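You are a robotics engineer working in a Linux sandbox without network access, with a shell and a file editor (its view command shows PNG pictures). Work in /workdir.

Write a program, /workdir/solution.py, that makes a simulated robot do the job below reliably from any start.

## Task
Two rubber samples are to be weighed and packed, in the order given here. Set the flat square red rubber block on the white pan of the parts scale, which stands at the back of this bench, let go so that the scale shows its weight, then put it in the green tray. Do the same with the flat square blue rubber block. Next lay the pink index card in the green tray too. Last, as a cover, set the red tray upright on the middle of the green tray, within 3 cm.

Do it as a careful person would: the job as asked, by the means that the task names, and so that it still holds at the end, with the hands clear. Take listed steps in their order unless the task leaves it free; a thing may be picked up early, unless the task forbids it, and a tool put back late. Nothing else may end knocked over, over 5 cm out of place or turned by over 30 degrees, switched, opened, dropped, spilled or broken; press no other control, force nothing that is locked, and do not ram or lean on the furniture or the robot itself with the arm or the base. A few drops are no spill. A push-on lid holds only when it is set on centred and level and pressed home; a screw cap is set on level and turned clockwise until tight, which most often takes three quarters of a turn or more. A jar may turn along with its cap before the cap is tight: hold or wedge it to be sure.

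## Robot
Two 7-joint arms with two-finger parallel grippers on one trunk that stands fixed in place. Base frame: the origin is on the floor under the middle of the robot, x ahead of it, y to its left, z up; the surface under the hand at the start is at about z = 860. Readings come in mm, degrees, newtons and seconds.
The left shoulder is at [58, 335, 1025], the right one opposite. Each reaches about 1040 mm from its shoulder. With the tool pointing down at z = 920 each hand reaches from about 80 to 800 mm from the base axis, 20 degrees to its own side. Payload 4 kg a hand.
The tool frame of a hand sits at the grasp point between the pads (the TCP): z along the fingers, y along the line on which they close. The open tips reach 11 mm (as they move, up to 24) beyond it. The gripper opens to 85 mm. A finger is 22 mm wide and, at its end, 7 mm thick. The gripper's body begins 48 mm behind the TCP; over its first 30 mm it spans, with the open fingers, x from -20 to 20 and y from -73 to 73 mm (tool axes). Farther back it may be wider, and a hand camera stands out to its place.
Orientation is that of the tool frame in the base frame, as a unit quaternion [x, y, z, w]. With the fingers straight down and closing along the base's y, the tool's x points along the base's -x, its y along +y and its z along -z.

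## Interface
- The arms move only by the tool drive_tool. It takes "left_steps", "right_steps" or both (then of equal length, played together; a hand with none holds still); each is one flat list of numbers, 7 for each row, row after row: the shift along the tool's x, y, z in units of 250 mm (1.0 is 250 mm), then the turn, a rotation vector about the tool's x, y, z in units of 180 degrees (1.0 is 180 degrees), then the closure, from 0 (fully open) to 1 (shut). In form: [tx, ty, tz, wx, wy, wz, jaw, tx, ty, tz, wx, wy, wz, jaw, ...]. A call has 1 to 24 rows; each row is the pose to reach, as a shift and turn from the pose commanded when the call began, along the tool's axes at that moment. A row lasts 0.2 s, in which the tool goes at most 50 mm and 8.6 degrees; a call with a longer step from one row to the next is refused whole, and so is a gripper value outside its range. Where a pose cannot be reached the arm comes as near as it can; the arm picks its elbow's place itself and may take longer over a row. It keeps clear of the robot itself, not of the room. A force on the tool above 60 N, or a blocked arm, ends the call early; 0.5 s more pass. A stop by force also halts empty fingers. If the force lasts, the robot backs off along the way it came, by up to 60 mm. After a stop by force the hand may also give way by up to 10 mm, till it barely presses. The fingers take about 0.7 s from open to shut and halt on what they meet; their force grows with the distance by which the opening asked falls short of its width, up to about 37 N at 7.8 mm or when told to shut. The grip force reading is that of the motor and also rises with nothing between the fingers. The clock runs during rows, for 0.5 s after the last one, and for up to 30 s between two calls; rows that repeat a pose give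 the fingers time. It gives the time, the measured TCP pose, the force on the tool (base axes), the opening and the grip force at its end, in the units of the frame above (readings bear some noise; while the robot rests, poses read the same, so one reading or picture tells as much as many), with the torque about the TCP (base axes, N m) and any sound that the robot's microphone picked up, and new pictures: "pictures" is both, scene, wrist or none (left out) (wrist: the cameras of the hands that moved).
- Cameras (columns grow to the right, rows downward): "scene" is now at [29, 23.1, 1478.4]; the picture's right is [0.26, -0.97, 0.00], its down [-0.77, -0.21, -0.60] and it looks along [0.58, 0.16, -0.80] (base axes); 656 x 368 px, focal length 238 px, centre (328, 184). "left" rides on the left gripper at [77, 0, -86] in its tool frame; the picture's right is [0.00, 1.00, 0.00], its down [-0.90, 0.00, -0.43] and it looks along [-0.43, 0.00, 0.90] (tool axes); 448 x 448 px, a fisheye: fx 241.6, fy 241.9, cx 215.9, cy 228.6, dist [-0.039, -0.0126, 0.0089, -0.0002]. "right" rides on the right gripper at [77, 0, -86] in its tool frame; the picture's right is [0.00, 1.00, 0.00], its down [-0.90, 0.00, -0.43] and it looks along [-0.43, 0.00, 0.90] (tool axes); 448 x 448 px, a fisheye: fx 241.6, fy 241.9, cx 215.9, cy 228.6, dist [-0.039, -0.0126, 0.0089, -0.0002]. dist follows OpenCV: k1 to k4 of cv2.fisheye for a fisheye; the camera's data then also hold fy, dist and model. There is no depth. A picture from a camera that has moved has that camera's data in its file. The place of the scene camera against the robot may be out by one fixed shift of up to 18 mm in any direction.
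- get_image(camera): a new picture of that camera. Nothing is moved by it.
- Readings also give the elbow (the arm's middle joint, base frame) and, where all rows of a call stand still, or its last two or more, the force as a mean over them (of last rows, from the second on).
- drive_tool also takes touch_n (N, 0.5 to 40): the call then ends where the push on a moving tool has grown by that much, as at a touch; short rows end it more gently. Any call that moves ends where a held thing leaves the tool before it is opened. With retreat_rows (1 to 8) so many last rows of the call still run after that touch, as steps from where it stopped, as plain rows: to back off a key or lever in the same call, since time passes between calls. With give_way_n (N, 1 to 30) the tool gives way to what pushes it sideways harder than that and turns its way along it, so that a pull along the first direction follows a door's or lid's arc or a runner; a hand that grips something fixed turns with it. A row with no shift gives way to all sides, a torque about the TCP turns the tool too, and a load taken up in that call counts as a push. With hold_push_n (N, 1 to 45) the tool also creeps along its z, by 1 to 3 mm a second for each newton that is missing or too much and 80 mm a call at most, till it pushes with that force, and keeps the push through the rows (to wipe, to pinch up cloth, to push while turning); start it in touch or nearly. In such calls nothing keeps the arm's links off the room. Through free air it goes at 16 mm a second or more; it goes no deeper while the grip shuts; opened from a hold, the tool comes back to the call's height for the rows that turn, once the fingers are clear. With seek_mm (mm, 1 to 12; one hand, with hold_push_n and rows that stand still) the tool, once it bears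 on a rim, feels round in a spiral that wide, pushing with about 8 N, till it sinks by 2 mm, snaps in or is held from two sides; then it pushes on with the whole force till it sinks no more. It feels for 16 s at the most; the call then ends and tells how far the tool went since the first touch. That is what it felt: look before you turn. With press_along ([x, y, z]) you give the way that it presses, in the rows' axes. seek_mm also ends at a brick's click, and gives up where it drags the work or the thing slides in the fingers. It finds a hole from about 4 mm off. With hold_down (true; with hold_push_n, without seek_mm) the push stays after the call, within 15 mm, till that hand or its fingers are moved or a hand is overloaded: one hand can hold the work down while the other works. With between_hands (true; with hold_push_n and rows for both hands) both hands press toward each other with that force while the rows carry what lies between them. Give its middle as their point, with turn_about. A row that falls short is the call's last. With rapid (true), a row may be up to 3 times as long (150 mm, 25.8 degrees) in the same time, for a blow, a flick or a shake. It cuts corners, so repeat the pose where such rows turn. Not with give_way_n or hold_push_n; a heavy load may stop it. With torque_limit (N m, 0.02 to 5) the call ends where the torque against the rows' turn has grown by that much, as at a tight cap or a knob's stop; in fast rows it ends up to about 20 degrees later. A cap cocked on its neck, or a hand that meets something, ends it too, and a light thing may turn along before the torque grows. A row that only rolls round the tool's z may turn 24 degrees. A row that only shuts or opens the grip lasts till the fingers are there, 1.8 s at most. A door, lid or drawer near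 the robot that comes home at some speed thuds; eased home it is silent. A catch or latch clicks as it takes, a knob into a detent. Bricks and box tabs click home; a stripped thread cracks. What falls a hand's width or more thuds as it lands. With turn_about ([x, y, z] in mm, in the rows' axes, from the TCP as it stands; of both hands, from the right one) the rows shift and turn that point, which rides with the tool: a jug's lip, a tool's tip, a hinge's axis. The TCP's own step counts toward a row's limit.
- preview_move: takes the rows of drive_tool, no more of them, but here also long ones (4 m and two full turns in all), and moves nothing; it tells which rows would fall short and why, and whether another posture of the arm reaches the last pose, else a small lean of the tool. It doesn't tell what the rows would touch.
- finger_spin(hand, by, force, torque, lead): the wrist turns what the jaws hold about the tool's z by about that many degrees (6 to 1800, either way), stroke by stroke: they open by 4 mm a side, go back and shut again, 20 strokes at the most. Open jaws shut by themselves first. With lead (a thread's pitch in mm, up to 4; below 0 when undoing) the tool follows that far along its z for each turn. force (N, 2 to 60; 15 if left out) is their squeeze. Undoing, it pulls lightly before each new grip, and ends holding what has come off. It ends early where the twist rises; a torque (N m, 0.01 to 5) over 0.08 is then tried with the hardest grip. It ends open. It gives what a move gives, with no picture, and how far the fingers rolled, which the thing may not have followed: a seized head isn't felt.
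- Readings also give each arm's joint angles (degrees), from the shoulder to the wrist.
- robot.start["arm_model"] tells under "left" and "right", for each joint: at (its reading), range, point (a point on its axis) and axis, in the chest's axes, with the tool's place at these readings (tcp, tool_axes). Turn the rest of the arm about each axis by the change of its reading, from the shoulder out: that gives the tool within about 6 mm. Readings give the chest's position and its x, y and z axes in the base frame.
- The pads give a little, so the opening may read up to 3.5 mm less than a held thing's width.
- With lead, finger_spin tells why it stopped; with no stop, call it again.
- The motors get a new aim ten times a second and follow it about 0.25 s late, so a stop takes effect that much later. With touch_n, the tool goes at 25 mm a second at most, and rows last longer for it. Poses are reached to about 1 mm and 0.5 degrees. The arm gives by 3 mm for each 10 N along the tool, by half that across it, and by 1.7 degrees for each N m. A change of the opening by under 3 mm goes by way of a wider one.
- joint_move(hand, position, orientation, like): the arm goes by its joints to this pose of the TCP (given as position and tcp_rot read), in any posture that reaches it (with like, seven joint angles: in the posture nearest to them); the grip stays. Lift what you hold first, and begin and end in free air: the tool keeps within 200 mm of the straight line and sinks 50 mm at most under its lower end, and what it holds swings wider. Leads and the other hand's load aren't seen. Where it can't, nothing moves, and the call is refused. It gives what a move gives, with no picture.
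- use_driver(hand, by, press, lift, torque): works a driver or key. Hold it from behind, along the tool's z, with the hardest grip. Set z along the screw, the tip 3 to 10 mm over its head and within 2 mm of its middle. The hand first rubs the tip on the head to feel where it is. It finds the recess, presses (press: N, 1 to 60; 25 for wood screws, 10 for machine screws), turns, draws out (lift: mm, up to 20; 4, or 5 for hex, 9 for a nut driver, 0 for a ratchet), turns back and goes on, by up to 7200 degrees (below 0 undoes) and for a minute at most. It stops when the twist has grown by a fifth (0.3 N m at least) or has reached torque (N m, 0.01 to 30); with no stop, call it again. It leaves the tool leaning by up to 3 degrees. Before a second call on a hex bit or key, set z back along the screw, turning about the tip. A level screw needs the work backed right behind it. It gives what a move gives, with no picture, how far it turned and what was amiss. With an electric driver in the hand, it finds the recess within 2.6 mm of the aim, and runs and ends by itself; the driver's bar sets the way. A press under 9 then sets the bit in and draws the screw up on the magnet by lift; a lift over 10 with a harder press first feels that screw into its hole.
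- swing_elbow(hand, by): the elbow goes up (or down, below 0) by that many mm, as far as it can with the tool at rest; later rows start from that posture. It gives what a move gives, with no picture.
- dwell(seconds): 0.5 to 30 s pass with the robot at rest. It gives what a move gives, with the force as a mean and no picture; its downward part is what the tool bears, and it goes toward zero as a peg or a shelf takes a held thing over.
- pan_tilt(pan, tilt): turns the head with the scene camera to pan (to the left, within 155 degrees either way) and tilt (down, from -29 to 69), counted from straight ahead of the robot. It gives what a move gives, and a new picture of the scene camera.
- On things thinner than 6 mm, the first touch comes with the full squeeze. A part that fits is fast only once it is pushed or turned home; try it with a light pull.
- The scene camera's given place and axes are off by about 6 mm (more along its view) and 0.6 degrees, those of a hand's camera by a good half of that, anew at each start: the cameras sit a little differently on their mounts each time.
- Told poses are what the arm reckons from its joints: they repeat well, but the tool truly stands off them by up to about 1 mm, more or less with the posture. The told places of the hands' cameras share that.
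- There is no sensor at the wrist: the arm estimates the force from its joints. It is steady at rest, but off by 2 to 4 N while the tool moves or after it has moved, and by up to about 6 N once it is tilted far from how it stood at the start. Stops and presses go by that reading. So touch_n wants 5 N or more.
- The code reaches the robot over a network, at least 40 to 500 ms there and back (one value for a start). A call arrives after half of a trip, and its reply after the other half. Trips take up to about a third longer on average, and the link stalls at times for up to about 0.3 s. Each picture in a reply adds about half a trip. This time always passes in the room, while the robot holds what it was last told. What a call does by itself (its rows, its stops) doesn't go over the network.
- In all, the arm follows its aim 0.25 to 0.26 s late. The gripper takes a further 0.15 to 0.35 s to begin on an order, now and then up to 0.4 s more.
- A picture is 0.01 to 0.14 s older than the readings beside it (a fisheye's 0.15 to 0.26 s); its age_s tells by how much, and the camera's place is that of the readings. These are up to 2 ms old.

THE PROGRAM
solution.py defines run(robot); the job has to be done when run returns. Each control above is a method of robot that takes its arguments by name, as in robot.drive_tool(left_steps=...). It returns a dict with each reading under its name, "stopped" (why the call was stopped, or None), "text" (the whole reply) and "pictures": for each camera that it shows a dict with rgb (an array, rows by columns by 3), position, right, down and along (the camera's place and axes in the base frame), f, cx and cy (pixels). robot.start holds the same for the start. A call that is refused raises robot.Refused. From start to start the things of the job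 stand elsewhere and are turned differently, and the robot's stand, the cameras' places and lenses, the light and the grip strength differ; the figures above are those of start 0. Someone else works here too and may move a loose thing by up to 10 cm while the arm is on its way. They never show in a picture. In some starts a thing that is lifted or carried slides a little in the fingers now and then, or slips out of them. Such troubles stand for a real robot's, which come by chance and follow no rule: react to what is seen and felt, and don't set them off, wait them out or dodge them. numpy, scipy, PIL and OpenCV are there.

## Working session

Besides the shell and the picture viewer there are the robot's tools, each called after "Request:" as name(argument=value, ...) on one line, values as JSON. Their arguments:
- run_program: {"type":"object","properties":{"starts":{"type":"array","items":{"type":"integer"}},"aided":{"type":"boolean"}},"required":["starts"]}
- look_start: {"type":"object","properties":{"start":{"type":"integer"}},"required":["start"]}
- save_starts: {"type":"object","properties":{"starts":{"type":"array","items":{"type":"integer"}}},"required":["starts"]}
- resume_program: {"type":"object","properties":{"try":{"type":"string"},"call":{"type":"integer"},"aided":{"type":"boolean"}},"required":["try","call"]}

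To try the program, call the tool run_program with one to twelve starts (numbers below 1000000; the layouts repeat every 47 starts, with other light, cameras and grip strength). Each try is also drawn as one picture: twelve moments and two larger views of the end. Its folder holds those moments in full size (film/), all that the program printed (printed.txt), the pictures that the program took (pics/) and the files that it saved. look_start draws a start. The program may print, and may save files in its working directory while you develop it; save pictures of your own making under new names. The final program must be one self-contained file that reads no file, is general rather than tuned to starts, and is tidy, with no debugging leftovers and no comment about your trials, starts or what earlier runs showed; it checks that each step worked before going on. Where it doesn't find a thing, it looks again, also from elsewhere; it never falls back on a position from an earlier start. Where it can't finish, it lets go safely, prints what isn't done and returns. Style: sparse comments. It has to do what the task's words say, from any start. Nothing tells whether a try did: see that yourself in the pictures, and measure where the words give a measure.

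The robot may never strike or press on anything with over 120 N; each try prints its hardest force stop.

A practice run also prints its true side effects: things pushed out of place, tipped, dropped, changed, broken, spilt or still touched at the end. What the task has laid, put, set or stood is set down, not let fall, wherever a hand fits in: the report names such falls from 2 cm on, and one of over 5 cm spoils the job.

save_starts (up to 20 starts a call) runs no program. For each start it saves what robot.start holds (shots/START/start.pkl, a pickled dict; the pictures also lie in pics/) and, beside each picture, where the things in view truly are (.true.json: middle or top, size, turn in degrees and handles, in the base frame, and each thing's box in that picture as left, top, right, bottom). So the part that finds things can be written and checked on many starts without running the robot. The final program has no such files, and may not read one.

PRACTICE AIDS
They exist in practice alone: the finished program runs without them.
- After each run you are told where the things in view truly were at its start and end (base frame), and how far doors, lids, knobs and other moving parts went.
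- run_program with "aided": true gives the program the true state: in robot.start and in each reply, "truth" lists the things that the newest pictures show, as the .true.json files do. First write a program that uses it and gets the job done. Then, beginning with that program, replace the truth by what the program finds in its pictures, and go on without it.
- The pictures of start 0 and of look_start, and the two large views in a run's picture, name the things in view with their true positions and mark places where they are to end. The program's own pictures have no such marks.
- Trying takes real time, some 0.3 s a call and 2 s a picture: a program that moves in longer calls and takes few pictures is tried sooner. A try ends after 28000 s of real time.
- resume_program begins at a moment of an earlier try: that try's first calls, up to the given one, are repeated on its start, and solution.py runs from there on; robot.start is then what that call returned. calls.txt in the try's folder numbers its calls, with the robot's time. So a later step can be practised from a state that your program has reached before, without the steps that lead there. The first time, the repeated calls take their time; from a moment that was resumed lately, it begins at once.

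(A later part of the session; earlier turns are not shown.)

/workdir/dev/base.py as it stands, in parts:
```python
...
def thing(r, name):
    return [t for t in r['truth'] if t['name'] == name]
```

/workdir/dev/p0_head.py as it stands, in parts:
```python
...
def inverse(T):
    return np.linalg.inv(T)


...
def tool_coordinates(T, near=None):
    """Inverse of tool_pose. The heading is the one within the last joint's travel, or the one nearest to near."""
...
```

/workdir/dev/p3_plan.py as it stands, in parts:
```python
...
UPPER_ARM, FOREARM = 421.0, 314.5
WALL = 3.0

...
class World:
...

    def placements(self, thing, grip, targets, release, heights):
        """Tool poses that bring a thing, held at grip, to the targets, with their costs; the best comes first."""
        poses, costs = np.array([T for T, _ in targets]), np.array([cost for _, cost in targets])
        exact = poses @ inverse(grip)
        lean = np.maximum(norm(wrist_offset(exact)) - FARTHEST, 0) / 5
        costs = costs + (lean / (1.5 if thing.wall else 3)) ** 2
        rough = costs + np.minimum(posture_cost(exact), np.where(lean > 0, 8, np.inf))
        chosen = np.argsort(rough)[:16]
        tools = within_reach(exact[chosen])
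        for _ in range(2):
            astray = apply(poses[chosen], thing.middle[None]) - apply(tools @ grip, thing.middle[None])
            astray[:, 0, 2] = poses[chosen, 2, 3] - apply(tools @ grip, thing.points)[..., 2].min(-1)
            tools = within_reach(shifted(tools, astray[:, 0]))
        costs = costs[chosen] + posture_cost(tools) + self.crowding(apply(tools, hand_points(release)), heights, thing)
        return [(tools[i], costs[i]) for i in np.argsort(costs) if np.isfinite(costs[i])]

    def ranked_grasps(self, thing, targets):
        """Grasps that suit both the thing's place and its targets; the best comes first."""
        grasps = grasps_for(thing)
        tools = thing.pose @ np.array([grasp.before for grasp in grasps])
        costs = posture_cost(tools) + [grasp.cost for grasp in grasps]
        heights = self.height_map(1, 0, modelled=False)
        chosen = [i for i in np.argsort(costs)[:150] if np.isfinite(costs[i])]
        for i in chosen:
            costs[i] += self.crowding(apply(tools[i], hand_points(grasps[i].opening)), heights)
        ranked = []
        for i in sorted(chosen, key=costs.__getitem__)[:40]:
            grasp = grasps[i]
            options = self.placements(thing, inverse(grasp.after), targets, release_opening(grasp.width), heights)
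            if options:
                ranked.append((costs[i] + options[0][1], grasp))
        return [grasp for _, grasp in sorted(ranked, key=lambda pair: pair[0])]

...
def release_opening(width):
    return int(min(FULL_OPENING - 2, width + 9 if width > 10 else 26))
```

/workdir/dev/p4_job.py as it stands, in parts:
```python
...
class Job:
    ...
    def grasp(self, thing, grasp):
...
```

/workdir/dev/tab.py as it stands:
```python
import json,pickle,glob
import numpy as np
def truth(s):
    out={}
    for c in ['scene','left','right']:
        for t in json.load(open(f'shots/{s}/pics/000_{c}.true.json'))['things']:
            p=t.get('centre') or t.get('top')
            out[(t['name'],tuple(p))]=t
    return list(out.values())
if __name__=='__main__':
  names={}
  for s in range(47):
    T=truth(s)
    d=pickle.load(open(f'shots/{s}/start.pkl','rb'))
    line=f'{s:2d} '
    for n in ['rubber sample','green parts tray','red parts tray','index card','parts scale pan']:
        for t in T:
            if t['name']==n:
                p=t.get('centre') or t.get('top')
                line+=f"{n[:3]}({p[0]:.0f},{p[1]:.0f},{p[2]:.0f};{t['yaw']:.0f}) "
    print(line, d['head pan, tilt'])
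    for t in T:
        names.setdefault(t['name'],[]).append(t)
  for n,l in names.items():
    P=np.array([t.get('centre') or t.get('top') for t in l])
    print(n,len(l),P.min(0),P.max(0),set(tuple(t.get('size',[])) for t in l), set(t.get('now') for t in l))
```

```bash
cd /workdir && cat dev/p4_job.py dev/debug.py dev/lib.py build.sh
```

```text
# ---------------------------------------------------------------- the job

# Tool coordinates from which the hand camera sees the whole work area, from all sides.
VANTAGES = np.array([[380, 170, 1090, 70, 0, 0], [400, -110, 1100, 150, 0, 0], [330, 100, 1060, 245, 0, 0],
                     [560, 60, 1080, 215, 15, 0], [780, 130, 1040, 160, 35, 0]], float)
ATTEMPTS = 6
UP = np.array([0.0, 0.0, 1.0])


class Job:
    def __init__(self, robot):
        self.robot = robot
        self.arm = Arm(robot)
        self.red_block = Thing("red block", "red", (44, 44, 16), corner=1)
        self.blue_block = Thing("blue block", "blue", (44, 44, 16), corner=1)
        self.card = Thing("index card", "pink", (127, 76, 2))
        self.green_tray = Thing("green tray", "green", (150, 120, 35), corner=6, wall=WALL)
        self.red_tray = Thing("red tray", "red", (150, 120, 35), corner=6, wall=WALL)
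        self.world = World([self.red_block, self.blue_block, self.card, self.green_tray, self.red_tray])
        self.correction = np.zeros(6)
        self.held = self.grip = self.grip_width = None
        self.packed = {}

    # ---- looking

    def look(self):
        """A view from the hand. If the hand holds something, this also checks and measures the hold."""
        view = View(self.arm.picture(), self.correction, self.arm.pose, self.arm.opening)
        if self.held:
            self.measure_hold(view)
            view.hide(self.held, self.arm.pose @ self.grip)
        self.world.clutter.add(view)
        return view

    def measure_hold(self, view):
        tool, thing = self.arm.pose, self.held
        if self.arm.opening < self.grip_width - 5:
            self.lose()
        fits = []
        for sigma, spans in ((4, 1.5, 3, 2, 3, 2), (8, 4, 2)), ((15, 3, 12, 10, 20, 10), (25, 15, 8, 4, 2)):
            fits.append(Sighting([view], thing, tool @ self.grip, sigma, spans, tool[:3, :3]))
            if fits[-1].support > 0.8:
                break
        best = max(fits, key=lambda fit: fit.support)
        if best.support > 0.5:
            self.grip = inverse(tool) @ best.pose
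        elif thing.wall:
            self.lose()

    def lose(self):
        thing, self.held = self.held, None
        thing.pose = pose((*(self.arm.pose @ self.grip)[:2, 3], BENCH))
        self.lost = thing
        raise Setback(f"the {thing.name} slipped out of the fingers")

    def survey(self):
        """Looks over the bench from several sides, which also calibrates the hand camera."""
        self.arm.park_right_hand()
        self.arm.set_opening(FULL_OPENING)
        views = []
        for vantage in VANTAGES:
            self.arm.move(vantage)
            views.append(View(self.arm.picture(), self.correction, self.arm.pose, self.arm.opening))
        for _ in range(2):
            seen = [(fit.score * min(view.pixels_per_mm(fit.pose[:3, 3]), 0.7), view, thing, fit.pose)
                    for view in views for thing in self.world.things
                    for fit in sightings(view, thing)[:1] if fit.good(coverage=0.6)]
            self.correction[:] = calibrate(self.correction, [item[1:] for item in seen])
        for _, _, thing, T in sorted(seen, key=lambda item: item[0]):
            thing.pose = T
        for view in views:
            self.world.clutter.add(view)
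        pans = [(view.pixels_per_mm(T[:3, 3]), T) for view in views for T in [find_pan(view)] if T is not None]
        if pans:
            self.world.pan = max(pans, key=lambda item: item[0])[1]

    def track(self, view, thing, coverage=0.35):
        """Updates a thing's pose from a view; tells whether it was seen."""
        fit = Sighting([view], thing, thing.pose, spans=(12, 6, 3, 2))
        if not fit.good(coverage=coverage):
            fit = next((f for f in sightings(view, thing, thing.pose[2, 3]) if f.good()), None)
        if fit is None:
            return False
        thing.pose = fit.pose
        if thing is self.green_tray:
            for content, place in self.packed.items():
                content.pose = thing.pose @ place
        return True

    def find(self, thing):
        """Searches for a thing, first where it was last, then all over the bench."""
        vantages = list(VANTAGES)
        if thing.pose is not None:
            vantages.sort(key=lambda v: norm(v[:2] - thing.pose[:2, 3]))
            vantages.insert(0, self.above(thing.pose[:3, 3], 170))
        for vantage in vantages:
            self.travel(vantage)
            view = self.look()
            fits = [f for f in sightings(view, thing) if f.good(coverage=0.6)]
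            if fits:
                thing.pose = fits[0].pose
                return
        raise Setback(f"the {thing.name} is not to be seen")

    def above(self, point, height, roll=0.0):
        outward = point[:2] - SHOULDER[:2]
        heading = math.degrees(math.atan2(outward[1], outward[0])) + 180 + roll
        return tool_coordinates(within_reach(tool_pose([*point[:2], point[2] + height, heading, 0, 0])))

    # ---- moving

    def go(self, *waypoints, **options):
        stopped = self.arm.move(*waypoints, **options)
        if self.held and (stopped and "left the tool" in stopped or self.arm.opening < self.grip_width - 5):
            self.lose()
        return stopped

    def travel(self, goal):
        goal = tool_coordinates(within_reach(goal)) if goal.ndim == 2 else goal
        body, load = hand_points(int(self.arm.opening)), None
        if self.held:
            load = apply(self.grip, self.held.points)
            body = np.concatenate([body, load])
        corners = self.world.route(self.arm.coordinates, goal, body, load)
        stopped = self.go(*corners, goal, step=22 if self.held else 40, turn=4.5 if self.held else 6.5)
        if stopped:
            raise Setback(f"the arm was stopped on its way: {stopped}")

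    def lower(self, target, beyond=0.0):
        """Goes to the target and beyond mm on downward, till it touches; returns how far above the target it ends."""
        near = shifted(target, 8 * UP)
        if self.arm.pose[2, 3] < near[2, 3] + 2 or not self.go(near, step=5, turn=2, touch_n=9):
            self.go(shifted(target, -beyond * UP), step=2, turn=2, touch_n=5.5)
        return self.arm.pose[2, 3] - target[2, 3]

    def rise(self, by):
        self.go(within_reach(shifted(self.arm.pose, by * UP)), step=12 if self.held else 20, turn=3)

    # ---- picking up and setting down

    def choose_grasp(self, thing, targets):
        for grasp in self.world.ranked_grasps(thing, targets)[:6]:
            tool = thing.pose @ grasp.before
            if self.arm.can_follow(within_reach(shifted(tool, 80 * UP)), tool):
                return grasp
        raise Setback(f"no grasp on the {thing.name} is in reach")

    def pick(self, thing, targets):
        grasp = None
        for _ in range(5):
            if thing.pose is None:
                self.find(thing)
            if grasp is None:
                grasp = self.choose_grasp(thing, targets())
                self.arm.set_opening(grasp.opening)
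            clear = min(thing.size[2], 21)
            expected = thing.pose
            self.travel(shifted(thing.pose @ grasp.before, (clear + 75) * UP))
            if not self.track(self.look(), thing):
                self.find(thing)
            elif self.near(thing, expected, 10):
                expected = thing.pose
                self.go(within_reach(shifted(thing.pose @ grasp.before, (clear + 10) * UP)), step=15, turn=3)
                if self.track(self.look(), thing, 0.25) and self.near(thing, expected, 4):
                    return self.grasp(thing, grasp)
                self.rise(50)
            grasp = None
        raise Setback(f"the {thing.name} does not stay in view")

    @staticmethod
    def near(thing, expected, distance):
        moved, turned = difference(thing.pose, expected)
        return moved < distance and turned < distance

    def grasp(self, thing, grasp):
        target = thing.pose @ grasp.before
        thin = thing.size[2] < 5
        self.go(within_reach(shifted(target, (self.arm.pose[2, 3] - target[2, 3]) * UP)), step=5, turn=2)
        if self.lower(target, beyond=7 if thin else 0) > 4:
            self.rise(50)
            raise Setback(f"the fingers met something beside the {thing.name}")
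        self.arm.set_opening(grasp.width - 10 if thin else 0)
        if not -4 < self.arm.opening - grasp.width < (18 if grasp.opening == 70 else 4):
            self.arm.set_opening(grasp.opening)
            self.rise(50)
            raise Setback(f"the fingers did not close on the {thing.name}")
        tool = self.arm.pose
        self.held, self.grip_width = thing, self.arm.opening
        self.grip = inverse(tool) @ thing.pose @ grasp.before @ inverse(grasp.after)
        thing.pose = None
        self.packed.pop(thing, None)
        self.rise(30)
        self.look()

    def choose_placement(self, targets):
        options = self.world.placements(self.held, self.grip, targets, release_opening(self.grip_width),
                                        self.world.height_map(1, 0, modelled=False))
        for tool, _ in options[:5]:
            if self.arm.can_follow(within_reach(shifted(tool, 70 * UP)), tool):
                return tool
        raise Setback(f"there is no way to set the {self.held.name} down there")

    def place(self, targets, base=None):
        """Sets the held thing down on one of the targets; base is the loose thing that they belong to."""
        thing = self.held
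        for _ in range(5):
            tool = self.choose_placement(targets())
            hover = shifted(tool, (60 if base and not thing.wall else 30) * UP)
            if thing.wall:
                inward = (tool @ self.grip)[:3, 3] - tool[:3, 3]
                aside = 45 * np.sign(inward @ tool[:3, 1]) * tool[:3, 1] - 30 * tool[:3, 0]
                hover = shifted(hover, aside * (1, 1, 0))
            self.travel(hover)
            view = self.look()
            if base:
                expected = base.pose
                if not self.track(view, base, 0.2):
                    self.find(base)
                    continue
                if not self.near(base, expected, 8):
                    continue
            previous, tool = tool, self.choose_placement(targets())
            if difference(previous, tool)[0] > 25:
                continue
            self.go(within_reach(shifted(tool, (hover[2, 3] - previous[2, 3]) * UP)), step=12, turn=3)
            if self.lower(tool, beyond=10) > 7:
                self.rise(45)
                continue
            return self.release()
        raise Setback(f"the {thing.name} could not be set down")

    def release(self):
        thing, self.held = self.held, None
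        thing.pose = self.arm.pose @ self.grip
        self.arm.set_opening(release_opening(self.grip_width))
        self.go(within_reach(shifted(self.arm.pose, 35 * UP)), step=8, turn=2)
        self.rise(60)

    # ---- where things go

    def on_pan(self):
        spots = [(0, 0), (-12, 18), (0, 25), (15, 20)]
        return [(self.world.pan @ pose((*spot, 0), yaw), norm(spot) / 10) for spot in spots for yaw in range(0, 360, 10)]

    def in_tray(self, block):
        tray, targets = self.green_tray, []
        others = [other for other in self.packed if other is not block]
        for x, y, yaw in itertools.product((-40, -33, -27, 27, 33, 40), (-12, 0, 12), range(0, 360, 15)):
            T = tray.pose @ pose((x, y, WALL), yaw)
            rim = apply(T, block.points[block.points[:, 2] > 15])
            gap = min(other.distance(rim).min() for other in [tray] + others)
            side_room = abs(x) - 22 * (abs(math.cos(math.radians(yaw))) + abs(math.sin(math.radians(yaw))))
            targets.append((T, (max(0, 10 - gap) / 2) ** 2 + (max(0, 8 - side_room) / 4) ** 2 + abs(y) / 10
                            + abs(abs(x) - 33) / 12 + abs(wrap(yaw, 90)) / 40))
        return targets

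    def on_blocks(self):
        height = WALL + self.red_block.size[2]
        return [(self.green_tray.pose @ pose((0, 0, height), yaw), 0) for yaw in (0, 180)]

    def on_green_tray(self):
        return [(self.green_tray.pose @ pose((0, 0, self.green_tray.size[2]), yaw), 0) for yaw in (0, 180)]

    # ---- checks after each step

    def settle(self, thing, height):
        """Looks at a thing that has been let go and tells whether it lies level at that height."""
        thing.pose = pose((*thing.pose[:2, 3], height), yaw_of(thing.pose))
        self.view = self.look()
        return self.track(self.view, thing)

    def weighed(self, block):
        self.robot.dwell(seconds=2.5)
        return self.settle(block, PAN_TOP) and \
            np.abs(apply(inverse(self.world.pan) @ block.pose, block.vertices)[:, :2]).max() < PAN_HALF - 5

    def lies_in_tray(self, thing):
        tray = self.green_tray
        if not self.settle(thing, BENCH + WALL + (self.red_block.size[2] if thing is self.card else 0)):
            return False
        self.track(self.view, tray)
        place = inverse(tray.pose) @ thing.pose
        if (np.abs(apply(place, thing.vertices)[:, :2]) > tray.high[:2]).any():
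            return False
        self.packed[thing] = place
        return True

    def covers(self, tray):
        return self.settle(tray, BENCH + self.green_tray.size[2]) and \
            norm(tray.pose[:2, 3] - self.green_tray.pose[:2, 3]) < 12

    def transfer(self, thing, targets, base, check):
        for _ in range(ATTEMPTS):
            try:
                if base and base.pose is None:
                    self.find(base)
                if not self.held:
                    self.pick(thing, targets)
                self.place(targets, base)
                if check(thing):
                    return True
                print(f"The {thing.name} does not lie as it should; trying again.")
            except Setback as setback:
                print(f"Setback: {setback}.")
        return False

    def run(self):
        self.survey()
        steps = []
        for block in self.red_block, self.blue_block:
            steps += [(f"weigh the {block.name}", block, self.on_pan, None, self.weighed),
                      (f"put the {block.name} in the green tray", block, functools.partial(self.in_tray, block),
                       self.green_tray, self.lies_in_tray)]
        steps += [("lay the index card in the green tray", self.card, self.on_blocks, self.green_tray, self.lies_in_tray),
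                  ("set the red tray on the green tray", self.red_tray, self.on_green_tray, self.green_tray, self.covers)]
        while steps and self.transfer(*steps[0][1:]):
            print("Done:", steps.pop(0)[0])
        if steps:
            print("Not done:", "; ".join(step[0] for step in steps))
        self.rise(60)


def run(robot):
    Job(robot).run()


# ======== development logging
import pickle as _pk, time as _tm
_LOG = []; _J = [None]
def _f(T): return '(%.1f,%.1f,%.1f y%.1f t%.1f)' % (*T[:3,3], yaw_of(T), tilt_of(T))
import builtins as _b
_OUT = open('dev.txt', 'w')
def _say(*a): _b.print('%6.1f #%d' % (_J[0].arm.reply['time'], _N[0]), *a, file=_OUT, flush=True)
def print(*a):
    _say('***', *a)
    if not a[0].startswith('Done'): _b.print(*a)
_N = [0]; _TRUTH = [None]
class _R:
    def __init__(s, r): s.r = r; s.start = r.start; s.Refused = r.Refused
    def __getattr__(s, n):
        def call(**k):
            out = getattr(s.r, n)(**k); _N[0] += 1
            if out.get('truth') and out.get('pictures'): _TRUTH[0] = out['truth']
            if n == 'preview_move' and 'fall short' in out['text']: _say('preview', out['text'][:200])
            if n == 'drive_tool':
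                extra = [l for l in out['text'].split('\n') if any(w in l for w in ('sound', 'heard', 'thud', 'short'))]
                if out['stopped'] or extra: _say('   stop', str(out['stopped'])[:110], out['left_position'], out['left_contact_force'], out['left_opening'], extra)
            return out
        return call
def _true(thing, T):
    name = {'red block':'rubber sample','blue block':'rubber sample','green tray':'green parts tray','red tray':'red parts tray'}.get(thing.name, thing.name)
    c = [t for t in _TRUTH[0] or [] if t['name'] == name]
    if not c: return ''
    m = apply(T, thing.middle); t = min(c, key=lambda t: norm(np.array(t['centre']) - m))
    return 'err %s yaw %.1f truetilt %s' % ((m - t['centre']).round(1), wrap(yaw_of(T) - t['yaw'], thing.period), t['tilt'])
def _wrap(cls, name, after):
    f = getattr(cls, name)
    def g(self, *a, **k):
        t0 = _tm.process_time(); r = f(self, *a, **k); after(self, r, _tm.process_time() - t0, *a, **k); return r
    setattr(cls, name, g)
_pic = Arm.picture
def _picture(self):
    p = _pic(self); j = _J[0]
    _LOG.append(dict(n=_N[0], picture=p, tool=self.pose, opening=self.opening, correction=j.correction, truth=_TRUTH[0], held=j.held and j.held.name, grip=j.grip, poses={t.name: t.pose for t in j.world.things}, pan=j.world.pan))
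    return p
Arm.picture = _picture
_wrap(Job, 'survey', lambda s, r, dt: (_say('survey cpu %.1f' % dt, s.correction.round(2), 'pan', s.world.pan is not None and _f(s.world.pan), 'edge', s.world.clutter.left_edge), [_say('  ', t.name, t.pose is not None and _f(t.pose)) for t in s.world.things]))
_wrap(Job, 'track', lambda s, r, dt, v, t, *a, **k: _say('track', t.name, r, _f(t.pose), _true(t, t.pose)))
_wrap(Job, 'find', lambda s, r, dt, t, *a, **k: _say('FOUND', t.name, _f(t.pose), _true(t, t.pose)))
_wrap(Job, 'measure_hold', lambda s, r, dt, v: _say('hold', s.held.name, _f(s.arm.pose @ s.grip), _true(s.held, s.arm.pose @ s.grip), 'open', s.arm.opening))
_wrap(Job, 'choose_grasp', lambda s, g, dt, t, *a: _say('grasp', t.name, _f(t.pose @ g.before), 'open', g.opening, 'cost %.1f cpu %.1f' % (g.cost, dt)))
_wrap(Job, 'choose_placement', lambda s, T, dt, *a: _say('placement', _f(T), 'thing', _f(T @ s.grip), 'cpu %.1f' % dt))
_wrap(Job, 'lower', lambda s, r, dt, *a, **k: _say('lower ends %.1f' % r, s.arm.reply['left_contact_force'], s.arm.reply['left_joint angles']))
_wrap(World, 'route', lambda s, r, dt, a, b, body, load=None: load is not None and _say('route', a[:3].round(), r[1, :3].round(), b[:3].round(), 'cpu %.1f' % dt))
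def run(robot):
    _J[0] = job = Job(_R(robot))
    try: job.run()
    finally: _pk.dump(_LOG, open('log.pkl', 'wb'))
import pickle, sys, time, glob, json
sys.path.insert(0,'dev')
from tab import truth
from PIL import Image
for f in sorted(glob.glob('dev/p[0-9]_*.py')): exec(open(f).read())
np.set_printoptions(precision=2,suppress=True,linewidth=200)
def mk():
    return [Thing('redb','red',(44,44,16),1),Thing('blueb','blue',(44,44,16),1),Thing('index card','pink',(127,76,2)),Thing('green parts tray','green',(150,120,35),6,3),Thing('red parts tray','red',(150,120,35),6,3)]
def true_poses(T):
    out={}
    for t in T:
        n=t['name']
        if n=='rubber sample':
            if t['centre'][0]>1100: continue
            n='redb' if t['centre'][0]>540 else 'blueb'
        if 'yaw' in t and 'centre' in t: out[n]=pose([*t['centre'][:2],t['foot_top_z'][0]],t['yaw'])
        if n=='parts scale pan': out[n]=pose(t['top'],t['yaw'])
    return out
def draw(view,items,sc=1):
    im=cv2.resize(view.raw.astype(np.uint8),None,fx=sc,fy=sc,interpolation=cv2.INTER_CUBIC)
    b=cv2.resize(view.blocked.astype(np.uint8),None,fx=sc,fy=sc)
    cs,_=cv2.findContours(b,cv2.RETR_LIST,cv2.CHAIN_APPROX_NONE); cv2.drawContours(im,cs,-1,(255,160,0),1)
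    for th,T in items:
        for u in outline(view,th,T)[1]: cv2.circle(im,tuple(((u+.5)*sc-.5).round().astype(int)),1,(0,255,255),-1)
    return im
def sheet(ims,cols,f='dev/m.png'):
    h=max(i.shape[0] for i in ims); w=max(i.shape[1] for i in ims)
    M=np.zeros((h*((len(ims)+cols-1)//cols),w*cols,3),np.uint8)
    for k,i in enumerate(ims):
        if i.ndim==2: i=np.dstack([i]*3)
        M[k//cols*h:k//cols*h+i.shape[0],k%cols*w:k%cols*w+i.shape[1]]=i
    Image.fromarray(M).save(f)
def load(run):
    return pickle.load(open(glob.glob(f'runs/{run}_*/log.pkl')[0] if str(run).isdigit() else f'runs/{run}/log.pkl','rb'))
class _Fake:
    start=pickle.load(open('shots/0/start.pkl','rb'))
def view_of(e,job=None):
    v=View(e['picture'],e['correction'],e['tool'],e['opening'])
    return v
def world_at(log,k):
    j=Job(_Fake()); th={t.name:t for t in j.world.things}
    for e in log[:k+1]:
        v=view_of(e)
        if e['held']: v.hide(th[e['held']],e['tool']@e['grip'])
        j.world.clutter.add(v)
    e=log[max(k,5)]
    for n,T in e['poses'].items(): th[n].pose=T
    j.world.pan=e['pan']
    return j
def hm(h,sc=4):
    im=cv2.applyColorMap(np.clip((h-BENCH)*255/140,0,255).astype(np.uint8)[::-1,::-1],cv2.COLORMAP_TURBO)[...,::-1]
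    return cv2.resize(im,None,fx=sc,fy=sc,interpolation=cv2.INTER_NEAREST)
#!/bin/sh
cd /workdir
cat dev/p[0-9]_*.py > solution.py
[ "$1" = dev ] && cat dev/debug.py >> solution.py
python3 -m py_compile solution.py
```

```bash
cd /workdir && ls runs runs/008_start3 runs/008_start3/film && cat runs/008_start3/dev.txt | cut -c1-200 && cat dev/t5.py && cat dev/tab.py
```

```text
runs:
002_start1
005_start3
006_start21
007_start3
008_start3

runs/008_start3:
calls.txt
dev.txt
film
film.png
log.pkl
pics
printed.txt
solution.py

runs/008_start3/film:
00_0s.png
01_20s.png
02_47s.png
03_68s.png
04_85s.png
05_106s.png
06_136s.png
07_165s.png
08_194s.png
09_231s.png
10_289s.png
11_324s.png
  28.5 #13 survey cpu 3.7 [ 5.16 -1.01 -2.08  0.01 -0.54 -0.14] pan (486.4,-258.5,898.0 y-0.2 t0.0) edge 308.0
  28.5 #13    red block (559.6,228.5,860.0 y21.5 t0.0)
  28.5 #13    blue block (323.1,269.6,860.0 y32.1 t0.0)
  28.5 #13    index card (368.8,128.0,860.0 y7.5 t0.0)
  28.5 #13    green tray (604.6,77.0,860.0 y47.7 t0.0)
  28.5 #13    red tray (407.6,-43.8,860.0 y70.5 t0.0)
  28.5 #14 grasp red block (557.4,227.7,887.5 y21.5 t10.0) open 66 cost 0.0 cpu 0.5
  38.3 #17 track red block True (560.3,228.5,860.0 y21.6 t0.0) err [ 1.3 -0.5  0. ] yaw 0.6 truetilt 0
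  41.5 #19 track red block True (560.3,228.4,860.0 y21.5 t0.0) err [ 1.3 -0.6  0. ] yaw 0.5 truetilt 0
  46.9 #22 lower ends -0.0 [0.6, -1.4, 0.7] [4.3, 32.3, -16.4, 96.5, 21.2, 46.4, -53.2]
  51.9 #25 hold red block (559.0,228.3,888.2 y21.8 t1.2) err [ 0.1 -0.6 -0.8] yaw 0.8 truetilt 0 open 43.9
  51.9 #26 placement (484.9,-257.1,926.9 y-50.5 t11.1) thing (486.4,-258.5,898.0 y-50.2 t0.0) cpu 0.0
  51.9 #26 route [558. 228. 917.] [ 476.   91. 1036.] [ 485. -257.  957.] cpu 0.1
  61.7 #29 hold red block (485.9,-257.2,929.1 y-50.2 t1.4) err [-1.3  0.8 -1.9] yaw 0.8 truetilt 1 open 43.9
  61.7 #30 placement (485.9,-257.9,927.4 y-50.3 t10.8) thing (486.4,-258.5,898.0 y-50.2 t0.0) cpu 0.0
  65.5 #33    stop stopped in row 10 (left hand): the force on the tool changed by as much as was asked; the commanded pose now l [485.9, -258.0, 925.5] [2.4, -0.8, 2.4] 43.9 []
  68.0 #33 lower ends -1.9 [2.4, -0.8, 2.4] [45.7, 60.9, -33.9, 35.1, 31.7, 78.6, -14.4]
  77.6 #38 track red block True (486.7,-259.2,898.0 y-50.7 t0.0) err [-0.3 -0.2  0. ] yaw 0.3 truetilt 0
  77.6 #38 *** Done: weigh the red block
  77.6 #39 grasp red block (485.2,-257.4,925.5 y-50.7 t10.0) open 66 cost 0.0 cpu 0.4
  82.9 #42 track red block True (486.9,-259.3,898.0 y-50.5 t0.0) err [-0.1 -0.3  0. ] yaw 0.5 truetilt 0
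  86.1 #44 track red block True (486.6,-259.4,898.0 y-50.8 t0.0) err [-0.4 -0.4  0. ] yaw 0.2 truetilt 0
  91.2 #47 lower ends -0.2 [-0.4, 0.0, 2.5] [46.6, 60.9, -31.9, 34.3, 30.1, 79.2, -13.4]
  95.7 #50 hold red block (485.4,-258.7,927.0 y-50.6 t0.1) err [-1.6  0.3 -2. ] yaw 0.4 truetilt 0 open 43.9
  95.7 #51 placement (625.7,100.5,891.9 y47.2 t9.8) thing (626.8,101.4,863.0 y47.7 t0.0) cpu 0.0
  95.7 #51 route [ 485. -258.  956.] [ 583. -172.  993.] [626. 101. 952.] cpu 0.1
 104.4 #54 hold red block (627.8,102.6,919.9 y48.3 t0.9) err [ 0.7 -0.3 -1.1] yaw 1.3 truetilt 1 open 43.9
 104.4 #54 track green tray True (604.1,75.7,860.0 y47.7 t0.0) err [ 0.1 -1.3  0.5] yaw -0.3 truetilt 0
 104.4 #55 placement (624.3,97.7,895.2 y46.7 t9.8) thing (626.3,100.2,863.0 y47.7 t0.0) cpu 0.0
 109.4 #58    stop stopped in row 8 (left hand): the force on the tool changed by as much as was asked; the commanded pose now li [624.1, 97.9, 896.1] [2.0, -2.6, 0.3] 43.9 []
 111.6 #58 lower ends 0.9 [2.0, -2.6, 0.3] [18.7, 48.6, -18.9, 63.2, 25.5, 71.2, -86.9]
 117.9 #62 track red block True (626.2,100.8,863.0 y46.6 t0.0) err [ 1.2 -0.2 -1. ] yaw -0.4 truetilt 0
 117.9 #62 track green tray True (605.0,75.9,860.0 y47.9 t0.0) err [ 1.  -1.1  0.5] yaw -0.1 truetilt 0
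 117.9 #62 *** Done: put the red block in the green tray
 117.9 #63 grasp blue block (321.1,268.3,887.5 y32.1 t10.0) open 66 cost 0.0 cpu 0.6
 125.0 #66 track blue block True (323.4,269.7,860.0 y32.0 t0.0) err [ 1.4 -0.3  0. ] yaw 0.0 truetilt 0
 128.2 #68 track blue block True (323.5,269.7,860.0 y32.1 t0.0) err [ 1.5 -0.3  0. ] yaw 0.1 truetilt 0
 133.7 #71 lower ends -0.2 [2.4, -1.6, 2.2] [1.2, 7.2, -23.0, 136.4, 20.9, 32.9, -73.4]
 138.1 #74 hold blue block (322.3,268.6,888.5 y32.5 t0.4) err [ 0.4 -1.3 -1.5] yaw 0.5 truetilt 0 open 43.9
 138.1 #75 placement (485.7,-257.5,927.2 y-50.4 t10.7) thing (486.4,-258.5,898.0 y-50.2 t0.0) cpu 0.0
 138.1 #75 route [321. 268. 918.] [ 560.  -61. 1036.] [ 486. -257.  957.] cpu 0.1
 149.9 #79 hold blue block (485.2,-256.3,926.7 y-49.8 t1.2) err [-1.7  0.5 -2.3] yaw 1.2 truetilt 0 open 43.9
 149.9 #80 placement (486.7,-258.3,927.7 y-50.9 t11.4) thing (486.4,-258.5,898.0 y-50.2 t0.0) cpu 0.0
 153.7 #83    stop stopped in row 9 (left hand): the force on the tool changed by as much as was asked; the commanded pose now li [486.9, -258.2, 925.9] [0.6, 0.7, 2.3] 43.9 []
 156.2 #83 lower ends -1.8 [0.6, 0.7, 2.3] [44.8, 60.4, -35.6, 37.1, 33.3, 77.0, -14.9]
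 165.6 #88 track blue block True (487.3,-258.8,898.0 y-51.5 t0.0) err [-0.7  0.2  0. ] yaw -0.5 truetilt 0
 165.6 #88 *** Done: weigh the blue block
 165.6 #89 grasp blue block (485.9,-257.0,925.5 y-51.5 t10.0) open 66 cost 0.0 cpu 0.6
 171.2 #92 track blue block True (487.6,-259.1,898.0 y-51.0 t0.0) err [-0.4 -0.1  0. ] yaw 0.0 truetilt 0
 174.3 #94 track blue block True (487.5,-259.1,898.0 y-50.6 t0.0) err [-0.5 -0.1  0. ] yaw 0.4 truetilt 0
 179.8 #97 lower ends -0.1 [0.1, -0.2, 0.4] [46.3, 61.5, -33.4, 33.3, 31.2, 80.3, -13.2]
 184.8 #100 hold blue block (486.6,-258.6,926.2 y-51.1 t1.1) err [-1.3  0.3 -1.8] yaw -0.1 truetilt 0 open 43.9
 184.8 #101 placement (581.7,49.8,892.1 y48.4 t10.9) thing (582.9,51.4,863.0 y47.9 t0.0) cpu 0.0
 184.8 #101 route [ 486. -258.  955.] [ 572. -183.  993.] [582.  50. 952.] cpu 0.1
 193.3 #104 hold blue block (584.7,53.5,917.4 y48.8 t1.7) err [ 0.5 -0.7 -1.6] yaw 0.8 truetilt 2 open 43.9
 193.3 #104 track green tray True (604.7,76.2,860.0 y47.7 t0.0) err [ 0.7 -0.8  0.5] yaw -0.3 truetilt 0
 193.3 #105 placement (580.1,49.2,897.8 y47.4 t9.2) thing (582.5,51.8,863.0 y47.7 t0.0) cpu 0.0
 198.4 #108    stop stopped in row 8 (left hand): the force on the tool changed by as much as was asked; the commanded pose now li [580.3, 49.5, 897.3] [0.8, -1.1, 0.4] 43.9 []
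 200.6 #108 lower ends -0.5 [0.8, -1.1, 0.4] [23.1, 46.1, -20.1, 68.3, 25.3, 68.9, -94.5]
 206.9 #112 track blue block True (582.8,52.1,863.0 y47.0 t0.0) err [ 0.8 -0.9 -1. ] yaw -0.0 truetilt 0
 206.9 #112 track green tray True (605.3,76.4,860.0 y47.7 t0.0) err [ 1.3 -0.6  0.5] yaw -0.3 truetilt 0
 206.9 #112 *** Done: put the blue block in the green tray
 206.9 #113 grasp index card (368.8,128.0,874.6 y7.5 t0.0) open 85.0 cost 0.0 cpu 0.2
 213.4 #116 track index card True (368.7,127.4,860.0 y7.6 t0.0) err [ 0.7 -0.6  0. ] yaw 0.6 truetilt 0
 216.6 #118 track index card True (368.1,127.2,860.0 y7.5 t0.0) err [ 0.1 -0.8  0. ] yaw 0.5 truetilt 0
 219.4 #121    stop stopped in row 9 (left hand): the force on the tool changed by as much as was asked; the commanded pose now li [367.8, 127.4, 871.2] [2.8, -0.4, 0.5] 85.2 []
 221.8 #121 lower ends -3.4 [2.8, -0.4, 0.5] [7.7, 26.4, -34.1, 115.1, 20.7, 44.4, -61.6]
 226.4 #124 hold index card (368.1,127.8,887.4 y7.4 t0.6) err [ 0.1 -1.2  1.4] yaw 0.4 truetilt 0 open 76.1
 226.4 #125 placement (605.2,76.2,892.3 y47.8 t0.5) thing (605.3,76.4,879.0 y47.7 t0.0) cpu 0.0
 226.4 #125 route [368. 128. 901.] [486. 102. 940.] [605.  76. 952.] cpu 0.1
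 231.9 #127 hold index card (605.7,76.1,938.6 y47.7 t0.2) err [ 0.7 -0.9  1.6] yaw -0.3 truetilt 0 open 76.1
 231.9 #127 track green tray True (605.2,75.8,860.0 y47.8 t0.0) err [ 1.2 -1.2  0.5] yaw -0.2 truetilt 0
 231.9 #128 placement (604.4,75.5,892.2 y47.9 t0.4) thing (605.2,75.8,879.0 y47.8 t0.0) cpu 0.0
 236.9 #131    stop stopped in row 6 (left hand): the force on the tool changed by as much as was asked; the commanded pose now li [604.7, 74.9, 895.0] [-0.1, -2.3, 2.7] 76.1 []
 238.8 #131 lower ends 2.8 [-0.1, -2.3, 2.7] [15.5, 48.7, -20.7, 62.8, 16.1, 71.2, -83.1]
 245.1 #135 track index card True (604.8,75.9,879.0 y48.3 t0.0) err [ 0.8 -0.1 -1. ] yaw 0.3 truetilt 0
 245.1 #135 track green tray True (605.1,76.4,860.0 y47.6 t0.0) err [ 1.1 -0.6  0.5] yaw -0.4 truetilt 0
 245.1 #135 *** Done: lay the index card in the green tray
 245.1 #136 grasp red tray (352.5,-24.2,898.9 y-109.5 t0.0) open 30 cost 0.0 cpu 0.2
 256.1 #140 track red tray True (406.5,-43.2,860.0 y70.5 t0.0) err [-0.5 -0.2  0.5] yaw 0.5 truetilt 0
 259.2 #142 track red tray True (406.6,-42.5,860.0 y70.6 t0.0) err [-0.4  0.5  0.5] yaw 0.6 truetilt 0
 264.6 #145 lower ends -0.3 [0.6, -3.1, 2.0] [15.5, 42.4, -58.3, 95.9, 39.4, 64.3, 24.3]
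 269.1 #148 hold red tray (405.2,-42.0,889.0 y70.5 t0.5) err [ 0.3  1.  -0.5] yaw 0.5 truetilt 1 open 4.1
 269.1 #149 placement (648.1,37.7,934.2 y47.8 t0.5) thing (605.1,76.4,895.0 y-132.4 t0.0) cpu 0.0
 269.1 #149 route [351. -23. 929.] [ 505.   83. 1046.] [595.  46. 964.] cpu 0.1
 269.1 #150    stop stopped in row 16 (left hand): the held thing left the tool; the commanded pose is now the measured one [411.6, 18.1, 1046.8] [2.1, -1.9, 1.5] 0.0 []
 273.7 #150 *** Setback: the red tray slipped out of the fingers.
 273.7 #151 grasp red tray (464.0,100.2,898.9 y-0.0 t0.0) open 30 cost 0.0 cpu 0.2
 280.6 #154 track red tray True (335.8,13.4,860.0 y124.6 t0.0) err [-0.2 -1.6  0.5] yaw -0.4 truetilt 0
 280.6 #155 grasp red tray (384.0,46.7,898.9 y-55.4 t0.0) open 30 cost 0.0 cpu 0.2
 286.8 #158 track red tray True (335.8,13.8,860.0 y124.6 t0.0) err [-0.2 -1.2  0.5] yaw -0.4 truetilt 0
 290.1 #160 track red tray True (335.2,14.4,860.0 y124.7 t0.0) err [-0.8 -0.6  0.5] yaw -0.3 truetilt 0
 295.5 #163 lower ends -0.0 [1.8, -2.4, 1.4] [10.6, 34.1, -46.2, 101.1, 28.8, 57.7, -13.1]
 300.0 #166 hold red tray (335.0,14.9,888.5 y125.0 t0.7) err [-1.2 -0.1 -0. ] yaw -0.0 truetilt 1 open 4.1
 300.0 #167 placement (562.3,116.4,934.7 y47.7 t0.7) thing (605.1,76.4,895.0 y-132.4 t0.0) cpu 0.0
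 300.0 #167 route [383.  48. 929.] [ 479.   56. 1047.] [575.  64. 965.] cpu 0.1
 309.9 #170 hold red tray (618.8,24.9,917.6 y-132.5 t1.3) err [ 1.2 -0.3  0.1] yaw 0.5 truetilt 1 open 4.1
 309.9 #170 track green tray True (605.3,76.1,860.0 y47.7 t0.0) err [ 1.3 -0.9  0.5] yaw -0.3 truetilt 0
 309.9 #171 placement (561.2,115.2,941.0 y47.8 t1.5) thing (605.3,76.1,895.0 y-132.3 t0.0) cpu 0.0
 314.4 #174    stop stopped in row 4 (left hand): the force on the tool changed by as much as was asked; the commanded pose now li [561.4, 114.8, 947.5] [0.5, -1.1, 1.2] 4.1 []
 315.9 #174 lower ends 6.5 [0.5, -1.1, 1.2] [10.3, 37.6, -22.4, 74.6, 13.7, 69.1, -80.9]
 322.2 #178 track red tray True (605.8,77.5,895.0 y-132.4 t0.0) err [0.8 0.5 0.5] yaw -0.4 truetilt 0
 322.2 #178 *** Done: set the red tray on the green tray
exec(open('dev/lib.py').read())
log=load(sys.argv[1]); ims=[]
for k in (4,len(log)-10):
    j=world_at(log,k); ims+=[hm(j.world.height_map(1,0,False),3),hm(j.world.height_map(2,0,False),3),hm(j.world.height_map(2,2,True),3)]
sheet(ims,3)
import json,pickle,glob
import numpy as np
def truth(s):
    out={}
    for c in ['scene','left','right']:
        for t in json.load(open(f'shots/{s}/pics/000_{c}.true.json'))['things']:
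            p=t.get('centre') or t.get('top')
            out[(t['name'],tuple(p))]=t
    return list(out.values())
if __name__=='__main__':
  names={}
  for s in range(47):
    T=truth(s)
    d=pickle.load(open(f'shots/{s}/start.pkl','rb'))
    line=f'{s:2d} '
    for n in ['rubber sample','green parts tray','red parts tray','index card','parts scale pan']:
        for t in T:
            if t['name']==n:
                p=t.get('centre') or t.get('top')
                line+=f"{n[:3]}({p[0]:.0f},{p[1]:.0f},{p[2]:.0f};{t['yaw']:.0f}) "
    print(line, d['head pan, tilt'])
    for t in T:
        names.setdefault(t['name'],[]).append(t)
  for n,l in names.items():
    P=np.array([t.get('centre') or t.get('top') for t in l])
    print(n,len(l),P.min(0),P.max(0),set(tuple(t.get('size',[])) for t in l), set(t.get('now') for t in l))
```

View /workdir/start0/pics/000_scene.png

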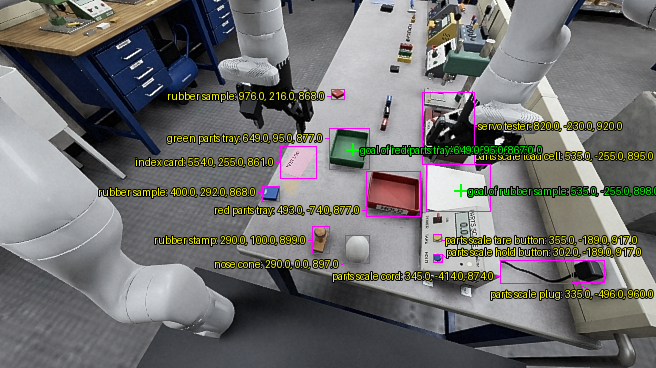

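```bash
cd /workdir && python3 - <<'E'
import re
p='dev/p3_plan.py'; s=open(p).read()
s=s.replace("WALL = 3.0","WALL = 4.0")
s=s.replace('''    def placements(self, thing, grip, targets, release, heights):
        """Tool poses that bring a thing, held at grip, to the targets, with their costs; the best comes first."""
        poses, costs = np.array([T for T, _ in targets]), np.array([cost for _, cost in targets])
        exact = poses @ inverse(grip)
''','''    def placements(self, thing, tool, grip, targets, release, heights):
        """Tool poses that bring a thing, held at grip, to the targets, with their costs; the best comes first."""
        poses, costs = np.array([T for T, _ in targets]), np.array([cost for _, cost in targets])
        exact = poses @ inverse(grip)
        turn = tool_coordinates(exact)[:, 3] - tool_coordinates(tool)[3]
        costs = costs + (turn * thing.size[0] / 9000) ** 2
''')
s=s.replace("options = self.placements(thing, inverse(grasp.after), targets, release_opening(grasp.width), heights)","options = self.placements(thing, tools[i], inverse(grasp.after), targets, release_opening(grasp.width), heights)")
s=s.replace("0) < 12\n","0) < 22\n")
open(p,'w').write(s)
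p='dev/p4_job.py'; s=open(p).read()
s=s.replace("self.world.placements(self.held, self.grip,","self.world.placements(self.held, self.arm.pose, self.grip,")
open(p,'w').write(s)
E
./build.sh dev && python3 dev/t5.py 008 && python3 dev/tab.py | head -47 | cut -c1-150
```

```text
 0 rub(976,216,868;55) rub(400,292,868;9) gre(649,95,877;3) red(493,-74,877;-88) ind(554,255,861;-8) par(535,-255,898;180)  [15.2, 53.3]
 1 rub(748,263,868;-13) rub(295,196,868;-47) gre(660,108,877;-107) red(448,31,877;-16) ind(491,251,861;-155) par(485,-255,898;180)  [-11.5, 47.2]
 2 rub(913,205,868;-6) rub(375,86,868;128) gre(615,130,877;-62) red(337,-69,877;107) ind(392,267,861;-70) par(485,-255,898;180)  [-8.4, 50.4]
 3 rub(559,229,868;-69) rub(322,270,868;-58) gre(604,77,877;-132) red(407,-43,877;-110) ind(368,128,861;-173) par(485,-255,898;180)  [11.8, 45.8]
 4 rub(607,227,868;158) rub(398,79,868;-70) gre(723,79,877;-117) red(445,-54,877;-96) ind(421,259,861;-26) par(485,-255,898;180)  [8.8, 49.9]
 5 rub(823,193,868;33) rub(319,232,868;-83) gre(615,243,877;-155) red(421,93,877;179) ind(430,273,861;-147) par(485,-255,898;-180)  [8.9, 44.6]
 6 rub(964,200,868;74) rub(228,203,868;83) gre(625,225,877;-59) red(444,-27,877;118) ind(340,225,861;58) par(485,-255,898;180)  [4.6, 47.4]
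 7 rub(853,91,868;78) rub(210,237,868;-120) gre(576,77,877;24) red(331,-54,877;178) ind(520,265,861;63) par(485,-255,898;180)  [-8.7, 55.0]
 8 rub(956,288,868;61) rub(453,137,868;-177) gre(594,249,877;-78) red(566,-24,877;-136) ind(368,158,861;80) par(485,-255,898;180)  [-8.1, 56.7]
 9 rub(730,130,868;136) rub(301,202,868;-47) gre(650,-8,877;180) red(452,-104,877;92) ind(458,154,861;147) par(535,-305,898;180)  [-13.0, 62.7]
10 rub(954,61,868;159) rub(290,183,868;71) gre(654,138,877;-93) red(612,-65,877;165) ind(432,178,861;-60) par(535,-305,898;180)  [2.1, 45.3]
11 rub(867,58,868;109) rub(460,70,868;127) gre(623,179,877;131) red(419,-40,877;177) ind(293,217,861;69) par(535,-255,898;180)  [7.7, 50.0]
12 rub(804,159,868;52) rub(319,138,868;-78) gre(622,132,877;-105) red(540,-66,877;-25) ind(443,107,861;63) par(535,-305,898;-180)  [1.3, 47.5]
13 rub(672,226,868;34) rub(195,184,868;-40) gre(678,71,877;140) red(375,-85,877;173) ind(326,224,861;-112) par(485,-255,898;180)  [-8.9, 59.2]
14 rub(864,220,868;-151) rub(314,259,868;-40) gre(627,89,877;164) red(390,4,877;92) ind(452,266,861;-128) par(485,-255,898;180)  [2.0, 45.7]
15 rub(863,181,868;135) rub(373,114,868;91) gre(717,75,877;69) red(418,-42,877;24) ind(362,221,861;-97) par(485,-255,898;180)  [5.3, 56.5]
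16 rub(829,194,868;3) rub(279,271,868;32) gre(691,235,877;93) red(614,-22,877;-169) ind(456,229,861;75) par(535,-255,898;180)  [15.4, 53.6]
17 rub(738,81,868;-178) rub(448,152,868;-91) gre(582,258,877;156) red(557,43,877;99) ind(410,251,861;-8) par(485,-255,898;180)  [1.5, 59.9]
18 rub(794,63,868;3) rub(355,113,868;-104) gre(612,11,877;177) red(431,-31,877;168) ind(533,146,861;-141) par(535,-305,898;180)  [-22.5, 60.5]
19 rub(647,242,868;-86) rub(258,240,868;-133) gre(592,85,877;39) red(372,16,877;-67) ind(460,259,861;-57) par(485,-255,898;180)  [11.3, 61.1]
20 rub(777,287,868;96) rub(249,201,868;-173) gre(571,244,877;-147) red(368,27,877;-176) ind(383,190,861;169) par(485,-255,898;180)  [-7.7, 56.6]
21 rub(708,213,868;-72) rub(335,136,868;87) gre(671,66,877;69) red(414,-65,877;13) ind(509,238,861;-36) par(485,-255,898;180)  [-13.4, 52.7]
22 rub(819,254,868;179) rub(443,289,868;-41) gre(641,55,877;-77) red(382,-2,877;10) ind(477,146,861;-130) par(485,-255,898;180)  [-9.4, 57.5]
23 rub(815,259,868;-63) rub(320,266,868;-27) gre(608,173,877;-27) red(364,28,877;-93) ind(434,148,861;149) par(485,-255,898;180)  [-11.5, 57.4]
24 rub(607,79,868;144) rub(326,141,868;-143) gre(625,251,877;120) red(383,7,877;-155) ind(455,213,861;67) par(485,-255,898;180)  [-5.8, 49.6]
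25 rub(912,211,868;-33) rub(479,96,868;159) gre(706,148,877;118) red(630,-78,877;98) ind(359,163,861;-20) par(535,-305,898;180)  [-2.9, 54.7]
26 rub(983,191,868;-87) rub(233,275,868;91) gre(690,177,877;-30) red(434,-40,877;177) ind(462,97,861;121) par(485,-255,898;180)  [6.8, 47.1]
27 rub(845,275,868;167) rub(330,172,868;-51) gre(574,66,877;66) red(383,-10,877;-89) ind(469,264,861;-13) par(485,-255,898;180)  [10.4, 48.6]
28 rub(840,185,868;-97) rub(394,110,868;141) gre(573,92,877;-37) red(363,-74,877;-10) ind(415,277,861;-173) par(485,-255,898;180)  [7.2, 53.3]
29 rub(870,168,868;-47) rub(332,242,868;-166) gre(565,191,877;-2) red(462,-72,877;-101) ind(450,293,861;180) par(485,-255,898;180)  [-4.4, 45.0]
30 rub(722,108,868;-103) rub(301,179,868;-166) gre(600,115,877;180) red(395,58,877;14) ind(414,227,861;30) par(485,-255,898;180)  [8.5, 48.2]
31 rub(774,67,868;-3) rub(196,289,868;164) gre(611,253,877;57) red(398,16,877;-74) ind(350,176,861;-102) par(485,-255,898;180)  [-7.8, 53.9]
32 rub(735,129,868;121) rub(321,250,868;-92) gre(588,179,877;108) red(389,99,877;56) ind(420,264,861;32) par(485,-255,898;180)  [6.5, 50.8]
33 rub(807,64,868;-34) rub(218,177,868;37) gre(629,163,877;-174) red(366,-62,877;175) ind(403,134,861;-44) par(485,-255,898;180)  [8.4, 50.1]
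34 rub(894,101,868;124) rub(245,297,868;-71) gre(587,95,877;37) red(378,-33,877;179) ind(372,205,861;-115) par(485,-255,898;180)  [12.1, 50.7]
35 rub(921,99,868;-60) rub(292,192,868;127) gre(657,181,877;-34) red(430,-67,877;9) ind(432,132,861;-169) par(485,-255,898;180)  [-7.0, 53.8]
36 rub(967,144,868;-135) rub(437,166,868;-156) gre(620,164,877;15) red(541,-85,877;-177) ind(257,260,861;-143) par(485,-255,898;180)  [2.2, 51.2]
37 rub(900,37,868;-117) rub(324,231,868;-84) gre(685,153,877;-79) red(431,9,877;-33) ind(446,168,861;-171) par(535,-305,898;180)  [2.0, 44.3]
38 rub(870,82,868;80) rub(241,205,868;160) gre(725,164,877;113) red(474,10,877;-64) ind(430,202,861;122) par(535,-255,898;180)  [-8.2, 54.5]
39 rub(877,176,868;-132) rub(329,225,868;-147) gre(646,112,877;83) red(464,86,877;60) ind(514,294,861;-123) par(535,-205,898;180)  [5.8, 45.9]
40 rub(771,97,868;-10) rub(218,298,868;-86) gre(617,58,877;37) red(377,16,877;88) ind(518,233,861;-67) par(485,-255,898;180)  [14.0, 53.4]
41 rub(570,202,868;-133) rub(193,170,868;19) gre(749,91,877;-111) red(413,4,877;-77) ind(387,153,861;-101) par(485,-255,898;180)  [-10.3, 53.3]
42 rub(945,51,868;-86) rub(290,181,868;11) gre(700,80,877;101) red(516,-61,877;-110) ind(492,164,861;69) par(535,-305,898;180)  [-5.2, 48.5]
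43 rub(635,164,868;-22) rub(303,222,868;-115) gre(683,4,877;-67) red(503,-122,877;174) ind(502,168,861;-161) par(535,-305,898;180)  [-18.8, 60.8]
44 rub(973,190,868;34) rub(370,153,868;25) gre(626,99,877;163) red(577,-96,877;-9) ind(500,237,861;180) par(535,-305,898;180)  [3.5, 46.4]
45 rub(906,48,868;69) rub(328,146,868;172) gre(665,38,877;159) red(429,-69,877;-98) ind(497,217,861;150) par(535,-305,898;-180)  [-9.5, 53.2]
46 rub(646,113,868;-39) rub(303,281,868;-144) gre(724,285,877;7) red(505,103,877;149) ind(444,283,861;-86) par(535,-205,898;180)  [-4.4, 58.6]
```

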